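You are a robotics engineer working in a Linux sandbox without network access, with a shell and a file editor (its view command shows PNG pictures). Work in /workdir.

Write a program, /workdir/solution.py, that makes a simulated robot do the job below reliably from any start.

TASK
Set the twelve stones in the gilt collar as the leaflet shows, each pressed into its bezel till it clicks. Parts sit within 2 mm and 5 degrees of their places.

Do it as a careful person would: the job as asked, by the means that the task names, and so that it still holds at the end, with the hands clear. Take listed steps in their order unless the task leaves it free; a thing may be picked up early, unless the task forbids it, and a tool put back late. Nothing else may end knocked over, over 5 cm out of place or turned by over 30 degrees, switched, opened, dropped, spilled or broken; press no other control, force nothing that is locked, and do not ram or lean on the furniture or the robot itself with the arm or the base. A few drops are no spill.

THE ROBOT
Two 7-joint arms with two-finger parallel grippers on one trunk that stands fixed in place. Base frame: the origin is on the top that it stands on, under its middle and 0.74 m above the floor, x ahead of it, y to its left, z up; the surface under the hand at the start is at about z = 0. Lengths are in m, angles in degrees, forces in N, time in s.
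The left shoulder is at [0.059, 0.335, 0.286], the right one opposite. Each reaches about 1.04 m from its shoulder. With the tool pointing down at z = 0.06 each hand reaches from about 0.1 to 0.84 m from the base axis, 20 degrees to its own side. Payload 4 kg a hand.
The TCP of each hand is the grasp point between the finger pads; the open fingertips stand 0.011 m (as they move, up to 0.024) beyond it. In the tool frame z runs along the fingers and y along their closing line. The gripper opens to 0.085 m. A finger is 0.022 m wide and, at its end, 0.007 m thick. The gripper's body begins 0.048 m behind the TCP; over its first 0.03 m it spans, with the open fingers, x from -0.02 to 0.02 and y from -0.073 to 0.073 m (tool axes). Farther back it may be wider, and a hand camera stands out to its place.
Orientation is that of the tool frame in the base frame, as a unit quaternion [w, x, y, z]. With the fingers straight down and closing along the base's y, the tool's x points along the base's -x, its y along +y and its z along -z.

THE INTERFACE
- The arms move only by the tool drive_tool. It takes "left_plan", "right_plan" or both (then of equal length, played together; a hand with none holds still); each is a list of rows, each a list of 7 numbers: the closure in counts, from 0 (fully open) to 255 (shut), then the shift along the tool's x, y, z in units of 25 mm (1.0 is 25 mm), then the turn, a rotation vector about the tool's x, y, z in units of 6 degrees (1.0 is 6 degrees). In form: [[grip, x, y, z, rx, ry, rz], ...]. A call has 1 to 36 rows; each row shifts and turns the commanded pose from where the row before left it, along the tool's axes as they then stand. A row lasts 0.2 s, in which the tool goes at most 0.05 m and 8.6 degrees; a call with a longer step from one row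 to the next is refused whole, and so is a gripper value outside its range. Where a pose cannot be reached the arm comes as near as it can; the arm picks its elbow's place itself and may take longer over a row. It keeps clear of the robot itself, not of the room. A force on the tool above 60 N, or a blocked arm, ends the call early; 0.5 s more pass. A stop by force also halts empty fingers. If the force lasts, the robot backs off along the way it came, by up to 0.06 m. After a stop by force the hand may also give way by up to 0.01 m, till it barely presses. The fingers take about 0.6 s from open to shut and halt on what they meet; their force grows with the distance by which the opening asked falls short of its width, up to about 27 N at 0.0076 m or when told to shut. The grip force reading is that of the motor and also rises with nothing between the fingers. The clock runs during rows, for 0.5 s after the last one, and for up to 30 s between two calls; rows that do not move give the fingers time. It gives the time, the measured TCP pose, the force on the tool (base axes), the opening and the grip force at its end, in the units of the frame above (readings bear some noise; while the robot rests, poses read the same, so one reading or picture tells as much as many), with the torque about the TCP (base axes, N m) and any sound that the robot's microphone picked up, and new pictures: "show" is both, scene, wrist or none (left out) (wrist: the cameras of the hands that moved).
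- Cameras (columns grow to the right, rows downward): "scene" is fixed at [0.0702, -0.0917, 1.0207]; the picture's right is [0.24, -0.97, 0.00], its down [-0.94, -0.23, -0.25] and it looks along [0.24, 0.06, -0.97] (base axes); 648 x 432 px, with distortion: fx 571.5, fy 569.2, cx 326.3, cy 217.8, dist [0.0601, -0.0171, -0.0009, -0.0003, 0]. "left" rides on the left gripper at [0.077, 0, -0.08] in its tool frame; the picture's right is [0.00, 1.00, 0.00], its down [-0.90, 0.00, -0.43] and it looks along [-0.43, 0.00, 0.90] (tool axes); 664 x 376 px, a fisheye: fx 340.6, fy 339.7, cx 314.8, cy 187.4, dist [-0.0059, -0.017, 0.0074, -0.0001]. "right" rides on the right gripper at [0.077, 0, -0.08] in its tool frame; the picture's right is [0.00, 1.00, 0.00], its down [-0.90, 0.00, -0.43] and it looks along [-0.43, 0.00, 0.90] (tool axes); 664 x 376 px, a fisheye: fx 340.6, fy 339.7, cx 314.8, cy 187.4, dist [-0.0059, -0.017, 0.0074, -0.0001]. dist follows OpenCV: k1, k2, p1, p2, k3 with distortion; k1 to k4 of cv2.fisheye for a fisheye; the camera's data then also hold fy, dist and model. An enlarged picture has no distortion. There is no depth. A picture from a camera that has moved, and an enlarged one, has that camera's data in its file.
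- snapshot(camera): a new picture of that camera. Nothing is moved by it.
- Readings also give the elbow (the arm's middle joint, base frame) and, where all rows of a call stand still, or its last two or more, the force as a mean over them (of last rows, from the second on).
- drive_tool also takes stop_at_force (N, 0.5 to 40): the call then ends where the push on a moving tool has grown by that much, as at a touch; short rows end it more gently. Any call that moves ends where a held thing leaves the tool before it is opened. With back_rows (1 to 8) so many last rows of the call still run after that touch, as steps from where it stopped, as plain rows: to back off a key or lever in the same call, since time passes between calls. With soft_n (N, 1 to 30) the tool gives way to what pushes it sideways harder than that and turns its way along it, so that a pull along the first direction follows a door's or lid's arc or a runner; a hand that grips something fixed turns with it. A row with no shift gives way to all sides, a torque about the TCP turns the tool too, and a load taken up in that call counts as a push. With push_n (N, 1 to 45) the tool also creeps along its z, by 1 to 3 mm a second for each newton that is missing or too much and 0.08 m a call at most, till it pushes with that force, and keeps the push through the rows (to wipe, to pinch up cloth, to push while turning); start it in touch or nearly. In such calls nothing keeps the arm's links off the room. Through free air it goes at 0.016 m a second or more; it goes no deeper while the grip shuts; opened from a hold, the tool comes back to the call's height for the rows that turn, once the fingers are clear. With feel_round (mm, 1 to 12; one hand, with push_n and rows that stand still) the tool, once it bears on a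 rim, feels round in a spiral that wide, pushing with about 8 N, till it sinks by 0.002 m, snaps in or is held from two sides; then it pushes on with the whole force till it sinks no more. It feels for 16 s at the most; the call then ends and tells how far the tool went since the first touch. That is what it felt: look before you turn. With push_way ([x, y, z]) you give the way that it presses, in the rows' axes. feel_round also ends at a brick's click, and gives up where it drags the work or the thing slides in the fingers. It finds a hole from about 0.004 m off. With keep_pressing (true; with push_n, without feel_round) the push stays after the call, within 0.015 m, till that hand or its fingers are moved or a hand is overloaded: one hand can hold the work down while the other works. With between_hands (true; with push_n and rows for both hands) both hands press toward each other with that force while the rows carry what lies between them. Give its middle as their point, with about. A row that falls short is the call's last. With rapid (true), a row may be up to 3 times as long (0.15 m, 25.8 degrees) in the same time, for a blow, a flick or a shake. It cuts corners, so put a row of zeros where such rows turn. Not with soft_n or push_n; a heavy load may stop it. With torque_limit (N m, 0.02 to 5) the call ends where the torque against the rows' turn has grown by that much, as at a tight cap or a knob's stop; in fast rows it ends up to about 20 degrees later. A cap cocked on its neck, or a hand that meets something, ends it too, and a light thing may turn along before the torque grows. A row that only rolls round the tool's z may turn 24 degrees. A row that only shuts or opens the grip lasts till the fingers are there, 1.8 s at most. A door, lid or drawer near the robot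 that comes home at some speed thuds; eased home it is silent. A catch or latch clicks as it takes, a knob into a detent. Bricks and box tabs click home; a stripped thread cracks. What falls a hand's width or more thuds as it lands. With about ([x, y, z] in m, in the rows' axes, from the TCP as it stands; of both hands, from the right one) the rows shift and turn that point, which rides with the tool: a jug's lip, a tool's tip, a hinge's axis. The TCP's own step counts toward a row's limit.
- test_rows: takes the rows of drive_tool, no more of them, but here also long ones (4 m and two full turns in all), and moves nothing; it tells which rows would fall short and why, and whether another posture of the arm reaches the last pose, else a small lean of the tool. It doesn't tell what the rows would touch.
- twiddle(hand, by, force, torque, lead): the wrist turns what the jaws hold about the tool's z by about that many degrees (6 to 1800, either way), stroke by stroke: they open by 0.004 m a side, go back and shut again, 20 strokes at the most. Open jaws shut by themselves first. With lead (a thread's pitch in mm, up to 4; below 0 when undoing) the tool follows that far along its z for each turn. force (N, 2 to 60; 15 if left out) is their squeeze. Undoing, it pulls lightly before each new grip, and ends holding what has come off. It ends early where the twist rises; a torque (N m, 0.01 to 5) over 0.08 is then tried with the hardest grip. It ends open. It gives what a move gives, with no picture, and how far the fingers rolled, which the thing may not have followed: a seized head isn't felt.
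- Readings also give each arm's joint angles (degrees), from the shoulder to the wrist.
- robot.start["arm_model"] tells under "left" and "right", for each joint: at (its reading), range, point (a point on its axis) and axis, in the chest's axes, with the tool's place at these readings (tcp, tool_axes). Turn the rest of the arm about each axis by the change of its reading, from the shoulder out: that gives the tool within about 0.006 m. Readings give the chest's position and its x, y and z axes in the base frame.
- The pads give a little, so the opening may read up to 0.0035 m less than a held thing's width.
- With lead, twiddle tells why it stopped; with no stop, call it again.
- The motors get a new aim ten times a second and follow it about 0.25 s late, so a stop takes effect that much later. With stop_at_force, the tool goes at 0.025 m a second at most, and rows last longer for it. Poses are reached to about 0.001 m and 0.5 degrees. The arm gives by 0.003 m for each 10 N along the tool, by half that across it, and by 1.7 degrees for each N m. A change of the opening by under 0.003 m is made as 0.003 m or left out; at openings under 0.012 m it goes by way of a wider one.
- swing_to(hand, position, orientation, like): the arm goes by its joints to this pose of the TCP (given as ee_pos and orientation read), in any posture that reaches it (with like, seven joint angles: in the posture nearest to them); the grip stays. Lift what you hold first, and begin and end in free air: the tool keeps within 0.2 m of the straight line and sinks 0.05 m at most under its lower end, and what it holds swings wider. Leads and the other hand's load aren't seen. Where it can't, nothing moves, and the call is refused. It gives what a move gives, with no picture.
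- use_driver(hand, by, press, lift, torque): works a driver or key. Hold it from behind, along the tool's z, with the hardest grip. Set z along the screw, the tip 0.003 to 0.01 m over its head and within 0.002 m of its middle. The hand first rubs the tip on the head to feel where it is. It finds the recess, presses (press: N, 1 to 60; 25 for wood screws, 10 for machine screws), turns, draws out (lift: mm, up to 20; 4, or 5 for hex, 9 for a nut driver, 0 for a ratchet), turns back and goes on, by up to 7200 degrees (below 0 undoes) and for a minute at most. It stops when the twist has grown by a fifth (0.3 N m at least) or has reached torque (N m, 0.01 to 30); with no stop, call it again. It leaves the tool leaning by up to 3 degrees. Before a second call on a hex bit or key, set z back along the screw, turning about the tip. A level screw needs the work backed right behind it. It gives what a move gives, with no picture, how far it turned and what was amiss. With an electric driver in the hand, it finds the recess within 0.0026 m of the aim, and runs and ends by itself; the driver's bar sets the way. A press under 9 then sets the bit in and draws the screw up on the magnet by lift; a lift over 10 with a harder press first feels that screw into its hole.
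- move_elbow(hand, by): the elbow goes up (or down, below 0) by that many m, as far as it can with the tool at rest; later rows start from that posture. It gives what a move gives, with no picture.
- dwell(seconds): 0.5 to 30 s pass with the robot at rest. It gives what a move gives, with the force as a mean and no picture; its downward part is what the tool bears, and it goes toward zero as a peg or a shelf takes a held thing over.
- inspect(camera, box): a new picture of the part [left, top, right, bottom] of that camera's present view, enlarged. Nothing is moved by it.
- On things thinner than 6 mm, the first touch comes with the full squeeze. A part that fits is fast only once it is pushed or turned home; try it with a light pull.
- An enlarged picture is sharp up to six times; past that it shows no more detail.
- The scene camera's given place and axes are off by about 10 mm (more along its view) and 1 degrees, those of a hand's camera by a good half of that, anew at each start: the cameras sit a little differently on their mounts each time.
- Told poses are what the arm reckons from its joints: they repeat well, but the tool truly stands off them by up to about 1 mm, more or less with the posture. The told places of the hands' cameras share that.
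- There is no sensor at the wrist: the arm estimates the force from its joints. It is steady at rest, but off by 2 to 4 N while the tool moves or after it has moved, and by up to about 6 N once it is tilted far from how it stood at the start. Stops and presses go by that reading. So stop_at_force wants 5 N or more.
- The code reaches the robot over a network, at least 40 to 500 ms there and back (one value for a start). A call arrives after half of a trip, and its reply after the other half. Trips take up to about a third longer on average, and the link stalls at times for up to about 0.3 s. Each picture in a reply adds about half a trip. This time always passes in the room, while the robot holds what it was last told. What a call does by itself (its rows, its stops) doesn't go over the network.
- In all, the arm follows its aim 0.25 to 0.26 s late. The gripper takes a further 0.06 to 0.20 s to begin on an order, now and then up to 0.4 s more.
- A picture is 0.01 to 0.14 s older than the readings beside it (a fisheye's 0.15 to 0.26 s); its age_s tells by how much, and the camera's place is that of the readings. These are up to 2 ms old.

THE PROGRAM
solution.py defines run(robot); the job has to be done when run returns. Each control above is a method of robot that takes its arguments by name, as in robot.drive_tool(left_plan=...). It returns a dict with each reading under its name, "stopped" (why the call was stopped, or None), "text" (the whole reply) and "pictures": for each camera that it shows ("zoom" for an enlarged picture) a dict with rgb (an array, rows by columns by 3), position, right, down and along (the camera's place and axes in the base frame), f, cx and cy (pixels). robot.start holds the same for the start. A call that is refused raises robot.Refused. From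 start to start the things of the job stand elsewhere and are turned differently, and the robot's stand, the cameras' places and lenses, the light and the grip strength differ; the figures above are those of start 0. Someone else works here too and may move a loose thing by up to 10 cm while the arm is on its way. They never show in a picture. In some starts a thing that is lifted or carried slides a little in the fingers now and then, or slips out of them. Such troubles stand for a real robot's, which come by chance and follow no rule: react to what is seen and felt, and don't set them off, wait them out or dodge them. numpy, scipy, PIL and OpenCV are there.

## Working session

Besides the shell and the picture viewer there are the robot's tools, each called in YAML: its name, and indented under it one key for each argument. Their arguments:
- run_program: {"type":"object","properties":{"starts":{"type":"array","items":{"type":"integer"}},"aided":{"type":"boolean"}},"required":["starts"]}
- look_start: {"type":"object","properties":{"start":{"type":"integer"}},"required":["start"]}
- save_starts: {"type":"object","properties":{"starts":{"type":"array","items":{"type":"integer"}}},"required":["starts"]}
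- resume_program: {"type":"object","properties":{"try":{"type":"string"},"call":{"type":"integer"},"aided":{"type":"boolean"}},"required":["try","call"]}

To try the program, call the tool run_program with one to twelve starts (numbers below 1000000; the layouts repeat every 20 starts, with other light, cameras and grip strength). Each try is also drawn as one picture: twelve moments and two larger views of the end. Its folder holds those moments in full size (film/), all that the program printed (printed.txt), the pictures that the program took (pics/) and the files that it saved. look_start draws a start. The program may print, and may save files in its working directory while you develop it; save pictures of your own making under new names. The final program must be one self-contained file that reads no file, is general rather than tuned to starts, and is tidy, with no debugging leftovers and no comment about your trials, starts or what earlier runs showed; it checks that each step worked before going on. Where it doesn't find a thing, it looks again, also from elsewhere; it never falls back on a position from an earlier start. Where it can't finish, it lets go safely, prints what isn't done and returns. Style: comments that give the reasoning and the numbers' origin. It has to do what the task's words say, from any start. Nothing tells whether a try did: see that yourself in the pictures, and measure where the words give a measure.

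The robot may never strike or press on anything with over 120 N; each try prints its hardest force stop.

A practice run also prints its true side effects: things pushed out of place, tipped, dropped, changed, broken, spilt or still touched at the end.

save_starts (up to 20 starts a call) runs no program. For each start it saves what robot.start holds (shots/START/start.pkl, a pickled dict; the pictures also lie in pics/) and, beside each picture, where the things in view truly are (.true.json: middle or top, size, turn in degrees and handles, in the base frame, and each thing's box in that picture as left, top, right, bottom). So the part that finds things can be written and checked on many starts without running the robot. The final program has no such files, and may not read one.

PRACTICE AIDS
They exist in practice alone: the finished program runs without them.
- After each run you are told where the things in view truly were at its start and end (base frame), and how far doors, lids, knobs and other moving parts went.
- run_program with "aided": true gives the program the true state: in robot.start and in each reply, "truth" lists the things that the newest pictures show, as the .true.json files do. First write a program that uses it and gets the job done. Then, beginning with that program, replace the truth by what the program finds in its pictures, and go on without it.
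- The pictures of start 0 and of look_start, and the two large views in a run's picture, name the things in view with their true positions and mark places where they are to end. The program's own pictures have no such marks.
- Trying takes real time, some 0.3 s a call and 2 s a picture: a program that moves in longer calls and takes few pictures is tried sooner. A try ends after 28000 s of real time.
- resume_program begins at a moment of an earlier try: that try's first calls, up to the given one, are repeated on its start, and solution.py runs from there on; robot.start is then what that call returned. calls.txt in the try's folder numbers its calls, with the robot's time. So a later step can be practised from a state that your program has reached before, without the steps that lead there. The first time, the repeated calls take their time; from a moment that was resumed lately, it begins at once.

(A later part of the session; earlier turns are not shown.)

run_program:
  starts: [100,101,102,103,104,105,106,107,108,109,111,114]
  aided: false

```text
start 100: the program ran to its end; ended at 538 s after 317 calls; force stops 0; side effects: none; picture: runs/020_start100/film.png
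truly, at the start (base frame, m): teal stone middle [0.297, -0.332, 0.009], turned -15.0 degrees; red stone middle [0.476, -0.337, 0.009], turned -23.0 degrees; blue stone middle [0.169, 0.156, 0.008], turned 24.0 degrees; green stone middle [0.323, 0.287, 0.008], turned 3.0 degrees; red stone middle [0.185, -0.155, 0.009], turned 129.0 degrees; blue stone middle [0.373, -0.195, 0.008], turned 179.0 degrees; green stone middle [0.305, 0.164, 0.008], turned -36.0 degrees; white stone middle [0.24, 0.247, 0.007], turned 58.0 degrees; white stone middle [0.498, 0.165, 0.007], turned -138.0 degrees; white stone middle [0.328, -0.184, 0.007], turned -151.0 degrees; white stone middle [0.177, -0.291, 0.007], turned 1.0 degrees; white stone middle [0.471, 0.119, 0.007], turned -5.0 degrees; leaflet middle [0.597, -0.094, 0.133], turned -91.0 degrees; gilt collar middle [0.333, -0.01, 0.019], turned -90.0 degrees; green bead stock jar middle [0.63, 0.37, 0.054], turned -94.0 degrees; scrap tray middle [0.34, -0.49, 0.012], turned -90.0 degrees
truly, at the end (base frame, m): teal stone middle [0.277, -0.01, 0.028], turned 16.0 degrees; red stone middle [0.284, 0.026, 0.028], turned 173.0 degrees; blue stone middle [0.303, 0.051, 0.027], turned -50.0 degrees; green stone middle [0.327, 0.066, 0.027], turned 64.0 degrees; red stone middle [0.285, -0.045, 0.028], turned -126.0 degrees; blue stone middle [0.304, -0.07, 0.027], turned -106.0 degrees; green stone middle [0.328, -0.085, 0.027], turned -111.0 degrees; white stone middle [0.248, -0.05, 0.026], turned 29.0 degrees; white stone middle [0.239, -0.01, 0.026], turned -63.0 degrees; white stone middle [0.271, -0.083, 0.026], turned -120.0 degrees; white stone middle [0.27, 0.063, 0.026], turned 1.0 degrees; white stone middle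 [0.247, 0.03, 0.026], turned -21.0 degrees; gilt collar middle [0.332, -0.009, 0.019], turned -90.0 degrees; brass finial middle [0.31, -0.69, 0.158], turned -90.0 degrees; orange faceted bead middle [0.31, -0.69, 0.128], turned -90.0 degrees; leaflet middle [0.597, -0.094, 0.133], turned -91.0 degrees
All twelve stones are set.

start 101: the program ran to its end; ended at 569 s after 352 calls; force stops 0; side effects: none; picture: runs/020_start101/film.png
truly, at the start (base frame, m): teal stone middle [0.44, -0.212, 0.009], turned 34.0 degrees; red stone middle [0.181, -0.234, 0.009], turned 122.0 degrees; blue stone middle [0.297, 0.172, 0.008], turned -98.0 degrees; green stone middle [0.263, -0.181, 0.008], turned -105.0 degrees; red stone middle [0.116, -0.129, 0.009], turned -37.0 degrees; blue stone middle [0.07, -0.068, 0.008], turned 47.0 degrees; green stone middle [0.104, 0.129, 0.008], turned 113.0 degrees; white stone middle [0.286, 0.26, 0.007], turned -166.0 degrees; white stone middle [0.155, 0.271, 0.007], turned -18.0 degrees; white stone middle [0.279, -0.286, 0.007], turned 105.0 degrees; white stone middle [0.317, -0.271, 0.007], turned 26.0 degrees; white stone middle [0.412, 0.282, 0.007], turned 44.0 degrees; leaflet middle [0.55, 0.063, 0.133], turned -91.0 degrees; brass finial middle [0.26, -0.69, 0.158], turned -90.0 degrees; silver fluted bead middle [0.26, -0.69, 0.141], turned -90.0 degrees; orange faceted bead middle [0.26, -0.69, 0.128], turned -90.0 degrees
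truly, at the end (base frame, m): teal stone middle [0.229, -0.008, 0.028], turned 93.0 degrees; red stone middle [0.235, -0.044, 0.028], turned 77.0 degrees; blue stone middle [0.253, -0.07, 0.027], turned 156.0 degrees; green stone middle [0.276, -0.085, 0.027], turned 179.0 degrees; red stone middle [0.237, 0.027, 0.028], turned -98.0 degrees; blue stone middle [0.257, 0.052, 0.027], turned 17.0 degrees; green stone middle [0.281, 0.066, 0.027], turned 97.0 degrees; white stone middle [0.22, -0.081, 0.026], turned -107.0 degrees; white stone middle [0.224, 0.065, 0.026], turned -63.0 degrees; white stone middle [0.201, 0.033, 0.026], turned 29.0 degrees; white stone middle [0.191, -0.007, 0.026], turned 10.0 degrees; white stone middle [0.198, -0.047, 0.026], turned 43.0 degrees; gilt collar middle [0.284, -0.01, 0.019], turned -92.0 degrees; leaflet middle [0.55, 0.063, 0.133], turned -91.0 degrees
All twelve stones are set.

start 102: the program ran to its end; ended at 518 s after 326 calls; force stops 0; side effects: none; picture: runs/020_start102/film.png
truly, at the start (base frame, m): teal stone middle [0.152, -0.012, 0.009], turned 28.0 degrees; red stone middle [0.324, -0.151, 0.009], turned -5.0 degrees; blue stone middle [0.322, 0.282, 0.008], turned -133.0 degrees; green stone middle [0.159, 0.298, 0.008], turned -111.0 degrees; red stone middle [0.428, -0.122, 0.009], turned 159.0 degrees; blue stone middle [0.485, -0.116, 0.008], turned 104.0 degrees; green stone middle [0.152, 0.25, 0.008], turned -113.0 degrees; white stone middle [0.185, 0.054, 0.007], turned 105.0 degrees; white stone middle [0.214, 0.116, 0.007], turned -130.0 degrees; white stone middle [0.22, -0.189, 0.007], turned 65.0 degrees; white stone middle [0.451, -0.212, 0.007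], turned 106.0 degrees; white stone middle [0.279, 0.264, 0.007], turned 169.0 degrees; gilt collar middle [0.383, 0.09, 0.019], turned -90.0 degrees; green bead stock jar middle [0.68, 0.47, 0.054], turned -94.0 degrees; leaflet middle [0.621, 0.022, 0.133], turned -90.0 degrees
truly, at the end (base frame, m): teal stone middle [0.329, 0.09, 0.028], turned 27.0 degrees; red stone middle [0.336, 0.055, 0.028], turned -66.0 degrees; blue stone middle [0.355, 0.151, 0.027], turned 166.0 degrees; green stone middle [0.379, 0.165, 0.027], turned -127.0 degrees; red stone middle [0.337, 0.125, 0.028], turned -67.0 degrees; blue stone middle [0.355, 0.029, 0.027], turned 178.0 degrees; green stone middle [0.379, 0.014, 0.027], turned -129.0 degrees; white stone middle [0.291, 0.09, 0.026], turned 74.0 degrees; white stone middle [0.3, 0.13, 0.026], turned -146.0 degrees; white stone middle [0.322, 0.163, 0.026], turned 125.0 degrees; white stone middle [0.322, 0.017, 0.026], turned 135.0 degrees; white stone middle [0.299, 0.05, 0.026], turned -176.0 degrees; gilt collar middle [0.384, 0.09, 0.019], turned -90.0 degrees; leaflet middle [0.621, 0.022, 0.133], turned -90.0 degrees; brass finial middle [0.36, -0.59, 0.158], turned -90.0 degrees; silver fluted bead middle [0.36, -0.59, 0.141], turned -90.0 degrees
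Trying again: the green stone is no longer where it was.
All twelve stones are set.

start 103: the program ran to its end; ended at 593 s after 324 calls; force stops 0; side effects: none; picture: runs/020_start103/film.png
truly, at the start (base frame, m): teal stone middle [0.419, -0.294, 0.009], turned -50.0 degrees; red stone middle [0.439, -0.238, 0.009], turned 143.0 degrees; blue stone middle [0.448, 0.195, 0.008], turned 176.0 degrees; green stone middle [0.301, 0.119, 0.008], turned -67.0 degrees; red stone middle [0.239, -0.292, 0.009], turned -165.0 degrees; blue stone middle [0.475, -0.167, 0.008], turned 148.0 degrees; green stone middle [0.257, 0.257, 0.008], turned 143.0 degrees; white stone middle [0.178, -0.169, 0.007], turned -171.0 degrees; white stone middle [0.114, -0.047, 0.007], turned -157.0 degrees; white stone middle [0.366, -0.287, 0.007], turned -81.0 degrees; white stone middle [0.159, -0.269, 0.007], turned -80.0 degrees; white stone middle [0.15, 0.091, 0.007], turned -160.0 degrees; leaflet middle [0.594, -0.06, 0.133], turned -90.0 degrees; green bead stock jar middle [0.63, 0.32, 0.054], turned -94.0 degrees; gilt collar middle [0.333, -0.06, 0.019], turned -90.0 degrees; scrap tray middle [0.34, -0.54, 0.012], turned -90.0 degrees
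truly, at the end (base frame, m): teal stone middle [0.278, -0.059, 0.028], turned 9.0 degrees; red stone middle [0.286, -0.094, 0.028], turned 129.0 degrees; blue stone middle [0.304, 0.002, 0.027], turned -109.0 degrees; green stone middle [0.328, -0.134, 0.027], turned -142.0 degrees; red stone middle [0.286, -0.024, 0.028], turned -90.0 degrees; blue stone middle [0.304, -0.12, 0.027], turned 103.0 degrees; green stone middle [0.328, 0.017, 0.027], turned -172.0 degrees; white stone middle [0.249, -0.019, 0.026], turned -126.0 degrees; white stone middle [0.24, -0.059, 0.026], turned -172.0 degrees; white stone middle [0.271, -0.132, 0.026], turned -51.0 degrees; white stone middle [0.271, 0.014, 0.026], turned -50.0 degrees; white stone middle [0.249, -0.099, 0.026], turned 155.0 degrees; gilt collar middle [0.333, -0.059, 0.019], turned -90.0 degrees; leaflet middle [0.594, -0.06, 0.133], turned -90.0 degrees; brass finial middle [0.31, -0.74, 0.158], turned -90.0 degrees; silver fluted bead middle [0.31, -0.74, 0.141], turned -90.0 degrees
All twelve stones are set.

start 104: the program ran to its end; ended at 510 s after 318 calls; force stops 0; side effects: none; picture: runs/020_start104/film.png
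truly, at the start (base frame, m): teal stone middle [0.105, 0.006, 0.009], turned -136.0 degrees; red stone middle [0.293, -0.21, 0.009], turned -178.0 degrees; blue stone middle [0.212, 0.211, 0.008], turned 174.0 degrees; green stone middle [0.387, 0.19, 0.008], turned 53.0 degrees; red stone middle [0.086, -0.096, 0.009], turned 126.0 degrees; blue stone middle [0.419, -0.046, 0.008], turned -164.0 degrees; green stone middle [0.418, 0.039, 0.008], turned -140.0 degrees; white stone middle [0.139, 0.07, 0.007], turned -147.0 degrees; white stone middle [0.141, 0.183, 0.007], turned 177.0 degrees; white stone middle [0.235, -0.252, 0.007], turned -96.0 degrees; white stone middle [0.381, -0.241, 0.007], turned -119.0 degrees; white stone middle [0.049, 0.175, 0.007], turned -8.0 degrees; leaflet middle [0.544, -0.01, 0.133], turned -90.0 degrees; green bead stock jar middle [0.58, 0.37, 0.054], turned -94.0 degrees; gilt collar middle [0.283, -0.01, 0.019], turned -90.0 degrees
truly, at the end (base frame, m): teal stone middle [0.227, -0.01, 0.028], turned 178.0 degrees; red stone middle [0.235, -0.046, 0.028], turned 127.0 degrees; blue stone middle [0.253, 0.051, 0.027], turned -95.0 degrees; green stone middle [0.278, -0.085, 0.027], turned 38.0 degrees; red stone middle [0.235, 0.025, 0.028], turned 112.0 degrees; blue stone middle [0.254, -0.071, 0.027], turned 122.0 degrees; green stone middle [0.277, 0.066, 0.027], turned -64.0 degrees; white stone middle [0.189, -0.011, 0.026], turned -147.0 degrees; white stone middle [0.198, 0.029, 0.026], turned -152.0 degrees; white stone middle [0.22, 0.063, 0.026], turned -141.0 degrees; white stone middle [0.221, -0.084, 0.026], turned -75.0 degrees; white stone middle [0.198, -0.051, 0.026], turned -8.0 degrees; gilt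 collar middle [0.283, -0.01, 0.019], turned -89.0 degrees; leaflet middle [0.544, -0.01, 0.133], turned -90.0 degrees; brass finial middle [0.26, -0.69, 0.158], turned -90.0 degrees; silver fluted bead middle [0.26, -0.69, 0.141], turned -90.0 degrees
Trying again: the white stone is no longer where it was.
All twelve stones are set.

start 105: the program ran to its end; ended at 532 s after 316 calls; force stops 0; side effects: none; picture: runs/020_start105/film.png
truly, at the start (base frame, m): teal stone middle [0.187, -0.006, 0.009], turned 46.0 degrees; red stone middle [0.448, -0.2, 0.009], turned -12.0 degrees; blue stone middle [0.239, 0.172, 0.008], turned 30.0 degrees; green stone middle [0.303, 0.22, 0.008], turned 65.0 degrees; red stone middle [0.149, -0.193, 0.009], turned -47.0 degrees; blue stone middle [0.492, -0.297, 0.008], turned 172.0 degrees; green stone middle [0.263, 0.241, 0.008], turned -149.0 degrees; white stone middle [0.105, 0.045, 0.007], turned -97.0 degrees; white stone middle [0.409, 0.184, 0.007], turned -52.0 degrees; white stone middle [0.419, -0.255, 0.007], turned -50.0 degrees; white stone middle [0.511, -0.207, 0.007], turned 162.0 degrees; white stone middle [0.266, 0.293, 0.007], turned -180.0 degrees; leaflet middle [0.646, -0.091, 0.133], turned -92.0 degrees; green bead stock jar middle [0.68, 0.37, 0.054], turned -94.0 degrees; gilt collar middle [0.383, -0.01, 0.019], turned -90.0 degrees; scrap tray middle [0.39, -0.49, 0.012], turned -90.0 degrees
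truly, at the end (base frame, m): teal stone middle [0.327, -0.01, 0.028], turned 17.0 degrees; red stone middle [0.335, -0.046, 0.028], turned 19.0 degrees; blue stone middle [0.353, 0.051, 0.027], turned 121.0 degrees; green stone middle [0.378, -0.086, 0.027], turned 21.0 degrees; red stone middle [0.334, 0.025, 0.028], turned 29.0 degrees; blue stone middle [0.354, -0.071, 0.027], turned -112.0 degrees; green stone middle [0.376, 0.065, 0.027], turned -59.0 degrees; white stone middle [0.32, 0.063, 0.026], turned -156.0 degrees; white stone middle [0.298, -0.051, 0.026], turned -19.0 degrees; white stone middle [0.297, 0.029, 0.026], turned -19.0 degrees; white stone middle [0.321, -0.084, 0.026], turned -153.0 degrees; white stone middle [0.289, -0.011, 0.026], turned -119.0 degrees; gilt collar middle [0.382, -0.01, 0.019], turned -89.0 degrees; leaflet middle [0.646, -0.091, 0.133], turned -92.0 degrees
All twelve stones are set.

start 106: the program ran to its end; ended at 495 s after 298 calls; force stops 0; side effects: none; picture: runs/020_start106/film.png
truly, at the start (base frame, m): teal stone middle [0.456, -0.252, 0.009], turned -60.0 degrees; red stone middle [0.4, -0.295, 0.009], turned -157.0 degrees; blue stone middle [0.384, 0.194, 0.008], turned 150.0 degrees; green stone middle [0.361, 0.132, 0.008], turned 29.0 degrees; red stone middle [0.2, -0.139, 0.009], turned 27.0 degrees; blue stone middle [0.464, -0.327, 0.008], turned -105.0 degrees; green stone middle [0.283, 0.169, 0.008], turned 163.0 degrees; white stone middle [0.138, 0.047, 0.007], turned -76.0 degrees; white stone middle [0.18, 0.231, 0.007], turned 70.0 degrees; white stone middle [0.385, -0.249, 0.007], turned 113.0 degrees; white stone middle [0.233, -0.332, 0.007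], turned 177.0 degrees; white stone middle [0.426, 0.175, 0.007], turned -131.0 degrees; gilt collar middle [0.383, -0.06, 0.019], turned -90.0 degrees; leaflet middle [0.644, -0.06, 0.133], turned -90.0 degrees; scrap tray middle [0.39, -0.54, 0.012], turned -90.0 degrees; green bead stock jar middle [0.68, 0.32, 0.054], turned -94.0 degrees
truly, at the end (base frame, m): teal stone middle [0.328, -0.059, 0.028], turned -16.0 degrees; red stone middle [0.335, -0.094, 0.028], turned -52.0 degrees; blue stone middle [0.353, -0.12, 0.027], turned 45.0 degrees; green stone middle [0.379, 0.016, 0.027], turned 89.0 degrees; red stone middle [0.336, -0.024, 0.028], turned 102.0 degrees; blue stone middle [0.355, 0.002, 0.027], turned -45.0 degrees; green stone middle [0.377, -0.135, 0.027], turned 88.0 degrees; white stone middle [0.29, -0.058, 0.026], turned -121.0 degrees; white stone middle [0.298, -0.098, 0.026], turned 10.0 degrees; white stone middle [0.32, -0.132, 0.026], turned 143.0 degrees; white stone middle [0.322, 0.015, 0.026], turned 177.0 degrees; white stone middle [0.299, -0.018, 0.026], turned -146.0 degrees; gilt collar middle [0.383, -0.06, 0.019], turned -91.0 degrees; leaflet middle [0.644, -0.06, 0.133], turned -90.0 degrees; brass finial middle [0.36, -0.74, 0.158], turned -90.0 degrees; silver fluted bead middle [0.36, -0.74, 0.141], turned -90.0 degrees
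All twelve stones are set.

start 107: the program ran to its end; ended at 569 s after 290 calls; force stops 0; side effects: none; picture: runs/020_start107/film.png
truly, at the start (base frame, m): teal stone middle [0.523, -0.255, 0.009], turned -89.0 degrees; red stone middle [0.487, -0.205, 0.009], turned -36.0 degrees; blue stone middle [0.514, 0.149, 0.008], turned -15.0 degrees; green stone middle [0.235, 0.141, 0.008], turned 113.0 degrees; red stone middle [0.418, -0.218, 0.009], turned 76.0 degrees; blue stone middle [0.384, -0.323, 0.008], turned 53.0 degrees; green stone middle [0.368, 0.287, 0.008], turned -75.0 degrees; white stone middle [0.42, 0.177, 0.007], turned -111.0 degrees; white stone middle [0.279, 0.146, 0.007], turned -154.0 degrees; white stone middle [0.231, -0.191, 0.007], turned 23.0 degrees; white stone middle [0.186, -0.082, 0.007], turned -96.0 degrees; white stone middle [0.137, 0.157, 0.007], turned 18.0 degrees; gilt collar middle [0.383, -0.01, 0.019], turned -90.0 degrees; leaflet middle [0.65, 0.077, 0.133], turned -91.0 degrees; green bead stock jar middle [0.68, 0.37, 0.054], turned -94.0 degrees; scrap tray middle [0.39, -0.49, 0.012], turned -90.0 degrees
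truly, at the end (base frame, m): teal stone middle [0.329, -0.011, 0.028], turned -58.0 degrees; red stone middle [0.336, 0.024, 0.028], turned -50.0 degrees; blue stone middle [0.354, 0.05, 0.027], turned -75.0 degrees; green stone middle [0.378, 0.065, 0.027], turned 158.0 degrees; red stone middle [0.337, -0.047, 0.028], turned -162.0 degrees; blue stone middle [0.356, -0.072, 0.027], turned 129.0 degrees; green stone middle [0.38, -0.086, 0.027], turned -164.0 degrees; white stone middle [0.3, -0.052, 0.026], turned 174.0 degrees; white stone middle [0.299, 0.028, 0.026], turned 160.0 degrees; white stone middle [0.321, 0.062, 0.026], turned 98.0 degrees; white stone middle [0.323, -0.085, 0.026], turned -125.0 degrees; white stone middle [0.291, -0.012, 0.026], turned 18.0 degrees; gilt collar middle [0.384, -0.01, 0.019], turned -89.0 degrees; leaflet middle [0.65, 0.077, 0.133], turned -91.0 degrees; brass finial middle [0.36, -0.69, 0.158], turned -90.0 degrees; silver fluted bead middle [0.36, -0.69, 0.141], turned -90.0 degrees
All twelve stones are set.

start 108: the program ran to its end; ended at 486 s after 316 calls; force stops 0; side effects: none; picture: runs/020_start108/film.png
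truly, at the start (base frame, m): teal stone middle [0.141, -0.264, 0.009], turned 125.0 degrees; red stone middle [0.416, -0.223, 0.009], turned 122.0 degrees; blue stone middle [0.412, 0.303, 0.008], turned 40.0 degrees; green stone middle [0.323, 0.212, 0.008], turned 38.0 degrees; red stone middle [0.222, -0.023, 0.009], turned -62.0 degrees; blue stone middle [0.335, -0.288, 0.008], turned 81.0 degrees; green stone middle [0.239, -0.13, 0.008], turned -114.0 degrees; white stone middle [0.371, 0.176, 0.007], turned 55.0 degrees; white stone middle [0.416, 0.219, 0.007], turned -62.0 degrees; white stone middle [0.473, -0.179, 0.007], turned -10.0 degrees; white stone middle [0.325, -0.162, 0.007], turned 5.0 degrees; white stone middle [0.17, 0.053, 0.007], turned -167.0 degrees; leaflet middle [0.646, 0.02, 0.133], turned -91.0 degrees; scrap tray middle [0.39, -0.49, 0.012], turned -90.0 degrees; brass finial middle [0.36, -0.69, 0.158], turned -90.0 degrees; silver fluted bead middle [0.36, -0.69, 0.141], turned -90.0 degrees
truly, at the end (base frame, m): teal stone middle [0.327, -0.01, 0.028], turned 155.0 degrees; red stone middle [0.335, -0.046, 0.028], turned 108.0 degrees; blue stone middle [0.354, 0.051, 0.027], turned -50.0 degrees; green stone middle [0.378, 0.065, 0.027], turned 98.0 degrees; red stone middle [0.335, 0.025, 0.028], turned 43.0 degrees; blue stone middle [0.353, -0.071, 0.027], turned 81.0 degrees; green stone middle [0.377, -0.086, 0.027], turned -144.0 degrees; white stone middle [0.321, 0.063, 0.026], turned 10.0 degrees; white stone middle [0.289, -0.01, 0.026], turned -46.0 degrees; white stone middle [0.298, -0.05, 0.026], turned 35.0 degrees; white stone middle [0.32, -0.083, 0.026], turned 20.0 degrees; white stone middle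 [0.298, 0.03, 0.026], turned -138.0 degrees; gilt collar middle [0.383, -0.01, 0.019], turned -90.0 degrees; leaflet middle [0.646, 0.02, 0.133], turned -91.0 degrees; brass finial middle [0.36, -0.69, 0.158], turned -90.0 degrees; silver fluted bead middle [0.36, -0.69, 0.141], turned -90.0 degrees
All twelve stones are set.

start 109: the program ran to its end; ended at 542 s after 325 calls; force stops 0; side effects: none; picture: runs/020_start109/film.png
truly, at the start (base frame, m): teal stone middle [0.266, -0.294, 0.009], turned 96.0 degrees; red stone middle [0.394, -0.416, 0.009], turned -95.0 degrees; blue stone middle [0.15, 0.123, 0.008], turned 84.0 degrees; green stone middle [0.409, 0.176, 0.008], turned -56.0 degrees; red stone middle [0.204, -0.102, 0.009], turned -72.0 degrees; blue stone middle [0.352, -0.285, 0.008], turned 133.0 degrees; green stone middle [0.19, 0.181, 0.008], turned -94.0 degrees; white stone middle [0.439, 0.217, 0.007], turned -58.0 degrees; white stone middle [0.406, 0.135, 0.007], turned -166.0 degrees; white stone middle [0.438, -0.359, 0.007], turned -171.0 degrees; white stone middle [0.175, -0.28, 0.007], turned -24.0 degrees; white stone middle [0.326, 0.114, 0.007], turned -138.0 degrees; leaflet middle [0.641, -0.097, 0.133], turned -91.0 degrees; gilt collar middle [0.383, -0.06, 0.019], turned -90.0 degrees; scrap tray middle [0.39, -0.54, 0.012], turned -90.0 degrees; green bead stock jar middle [0.68, 0.32, 0.054], turned -94.0 degrees
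truly, at the end (base frame, m): teal stone middle [0.328, -0.06, 0.028], turned 141.0 degrees; red stone middle [0.336, -0.024, 0.028], turned 85.0 degrees; blue stone middle [0.354, 0.001, 0.027], turned 144.0 degrees; green stone middle [0.379, -0.135, 0.027], turned -72.0 degrees; red stone middle [0.336, -0.095, 0.028], turned -161.0 degrees; blue stone middle [0.355, -0.12, 0.027], turned 73.0 degrees; green stone middle [0.378, 0.016, 0.027], turned -35.0 degrees; white stone middle [0.299, -0.02, 0.026], turned 2.0 degrees; white stone middle [0.29, -0.06, 0.026], turned -106.0 degrees; white stone middle [0.299, -0.1, 0.026], turned -126.0 degrees; white stone middle [0.321, 0.014, 0.026], turned -8.0 degrees; white stone middle [0.322, -0.133, 0.026], turned -168.0 degrees; gilt collar middle [0.383, -0.059, 0.019], turned -90.0 degrees; leaflet middle [0.641, -0.097, 0.133], turned -91.0 degrees; brass finial middle [0.36, -0.74, 0.158], turned -90.0 degrees; silver fluted bead middle [0.36, -0.74, 0.141], turned -90.0 degrees
All twelve stones are set.

start 111: the program ran to its end; ended at 666 s after 366 calls; force stops 0; side effects: none; picture: runs/020_start111/film.png
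truly, at the start (base frame, m): teal stone middle [0.301, -0.241, 0.009], turned -66.0 degrees; red stone middle [0.121, 0.009, 0.009], turned 3.0 degrees; blue stone middle [0.177, 0.179, 0.008], turned -140.0 degrees; green stone middle [0.328, 0.213, 0.008], turned -53.0 degrees; red stone middle [0.421, -0.31, 0.009], turned 166.0 degrees; blue stone middle [0.159, -0.295, 0.008], turned 73.0 degrees; green stone middle [0.172, 0.25, 0.008], turned -66.0 degrees; white stone middle [0.377, 0.198, 0.007], turned 143.0 degrees; white stone middle [0.425, -0.021, 0.007], turned -95.0 degrees; white stone middle [0.174, -0.202, 0.007], turned 78.0 degrees; white stone middle [0.209, -0.22, 0.007], turned 70.0 degrees; white stone middle [0.118, 0.248, 0.007], turned 170.0 degrees; green bead stock jar middle [0.58, 0.37, 0.054], turned -94.0 degrees; leaflet middle [0.544, -0.01, 0.133], turned -90.0 degrees; scrap tray middle [0.29, -0.49, 0.012], turned -90.0 degrees; gilt collar middle [0.283, -0.01, 0.019], turned -90.0 degrees
truly, at the end (base frame, m): teal stone middle [0.228, -0.01, 0.028], turned -51.0 degrees; red stone middle [0.236, 0.026, 0.028], turned 63.0 degrees; blue stone middle [0.254, -0.07, 0.027], turned 129.0 degrees; green stone middle [0.278, -0.085, 0.027], turned -128.0 degrees; red stone middle [0.236, -0.045, 0.028], turned -179.0 degrees; blue stone middle [0.255, 0.051, 0.027], turned 57.0 degrees; green stone middle [0.279, 0.066, 0.027], turned 10.0 degrees; white stone middle [0.199, -0.05, 0.026], turned -127.0 degrees; white stone middle [0.221, -0.083, 0.026], turned -111.0 degrees; white stone middle [0.19, -0.009, 0.026], turned 123.0 degrees; white stone middle [0.199, 0.031, 0.026], turned 54.0 degrees; white stone middle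 [0.222, 0.064, 0.026], turned 140.0 degrees; gilt collar middle [0.283, -0.01, 0.019], turned -90.0 degrees; leaflet middle [0.544, -0.01, 0.133], turned -90.0 degrees
All twelve stones are set.

start 114: the program ran to its end; ended at 568 s after 314 calls; force stops 0; side effects: none; picture: runs/020_start114/film.png
truly, at the start (base frame, m): teal stone middle [0.197, -0.218, 0.009], turned -59.0 degrees; red stone middle [0.017, -0.085, 0.009], turned -53.0 degrees; blue stone middle [0.423, 0.163, 0.008], turned 171.0 degrees; green stone middle [0.226, 0.222, 0.008], turned 32.0 degrees; red stone middle [-0.036, -0.11, 0.009], turned 149.0 degrees; blue stone middle [0.065, 0.039, 0.008], turned -31.0 degrees; green stone middle [0.171, 0.231, 0.008], turned 169.0 degrees; white stone middle [0.364, 0.223, 0.007], turned 90.0 degrees; white stone middle [0.46, 0.075, 0.007], turned -32.0 degrees; white stone middle [0.273, -0.183, 0.007], turned -27.0 degrees; white stone middle [0.356, -0.101, 0.007], turned 164.0 degrees; white stone middle [0.294, 0.311, 0.007], turned -75.0 degrees; leaflet middle [0.444, -0.19, 0.133], turned -134.0 degrees; gilt collar middle [0.264, 0.005, 0.019], turned -135.0 degrees; green bead stock jar middle [0.742, 0.064, 0.054], turned -139.0 degrees
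truly, at the end (base frame, m): teal stone middle [0.225, 0.044, 0.028], turned -89.0 degrees; red stone middle [0.255, 0.064, 0.028], turned 127.0 degrees; blue stone middle [0.201, -0.018, 0.027], turned 171.0 degrees; green stone middle [0.207, -0.045, 0.027], turned -44.0 degrees; red stone middle [0.205, 0.014, 0.028], turned -166.0 degrees; blue stone middle [0.287, 0.068, 0.027], turned -90.0 degrees; green stone middle [0.314, 0.062, 0.027], turned -131.0 degrees; white stone middle [0.198, 0.071, 0.026], turned 0.0 degrees; white stone middle [0.176, 0.036, 0.026], turned 58.0 degrees; white stone middle [0.272, 0.101, 0.026], turned -46.0 degrees; white stone middle [0.233, 0.093, 0.026], turned 180.0 degrees; white stone middle [0.169, -0.003, 0.026], turned -46.0 degrees; gilt collar middle [0.264, 0.005, 0.019], turned -135.0 degrees; leaflet middle [0.444, -0.19, 0.133], turned -134.0 degrees; brass finial middle [-0.233, -0.46, 0.158], turned -135.0 degrees; silver fluted bead middle [-0.233, -0.46, 0.141], turned -135.0 degrees
All twelve stones are set.
```

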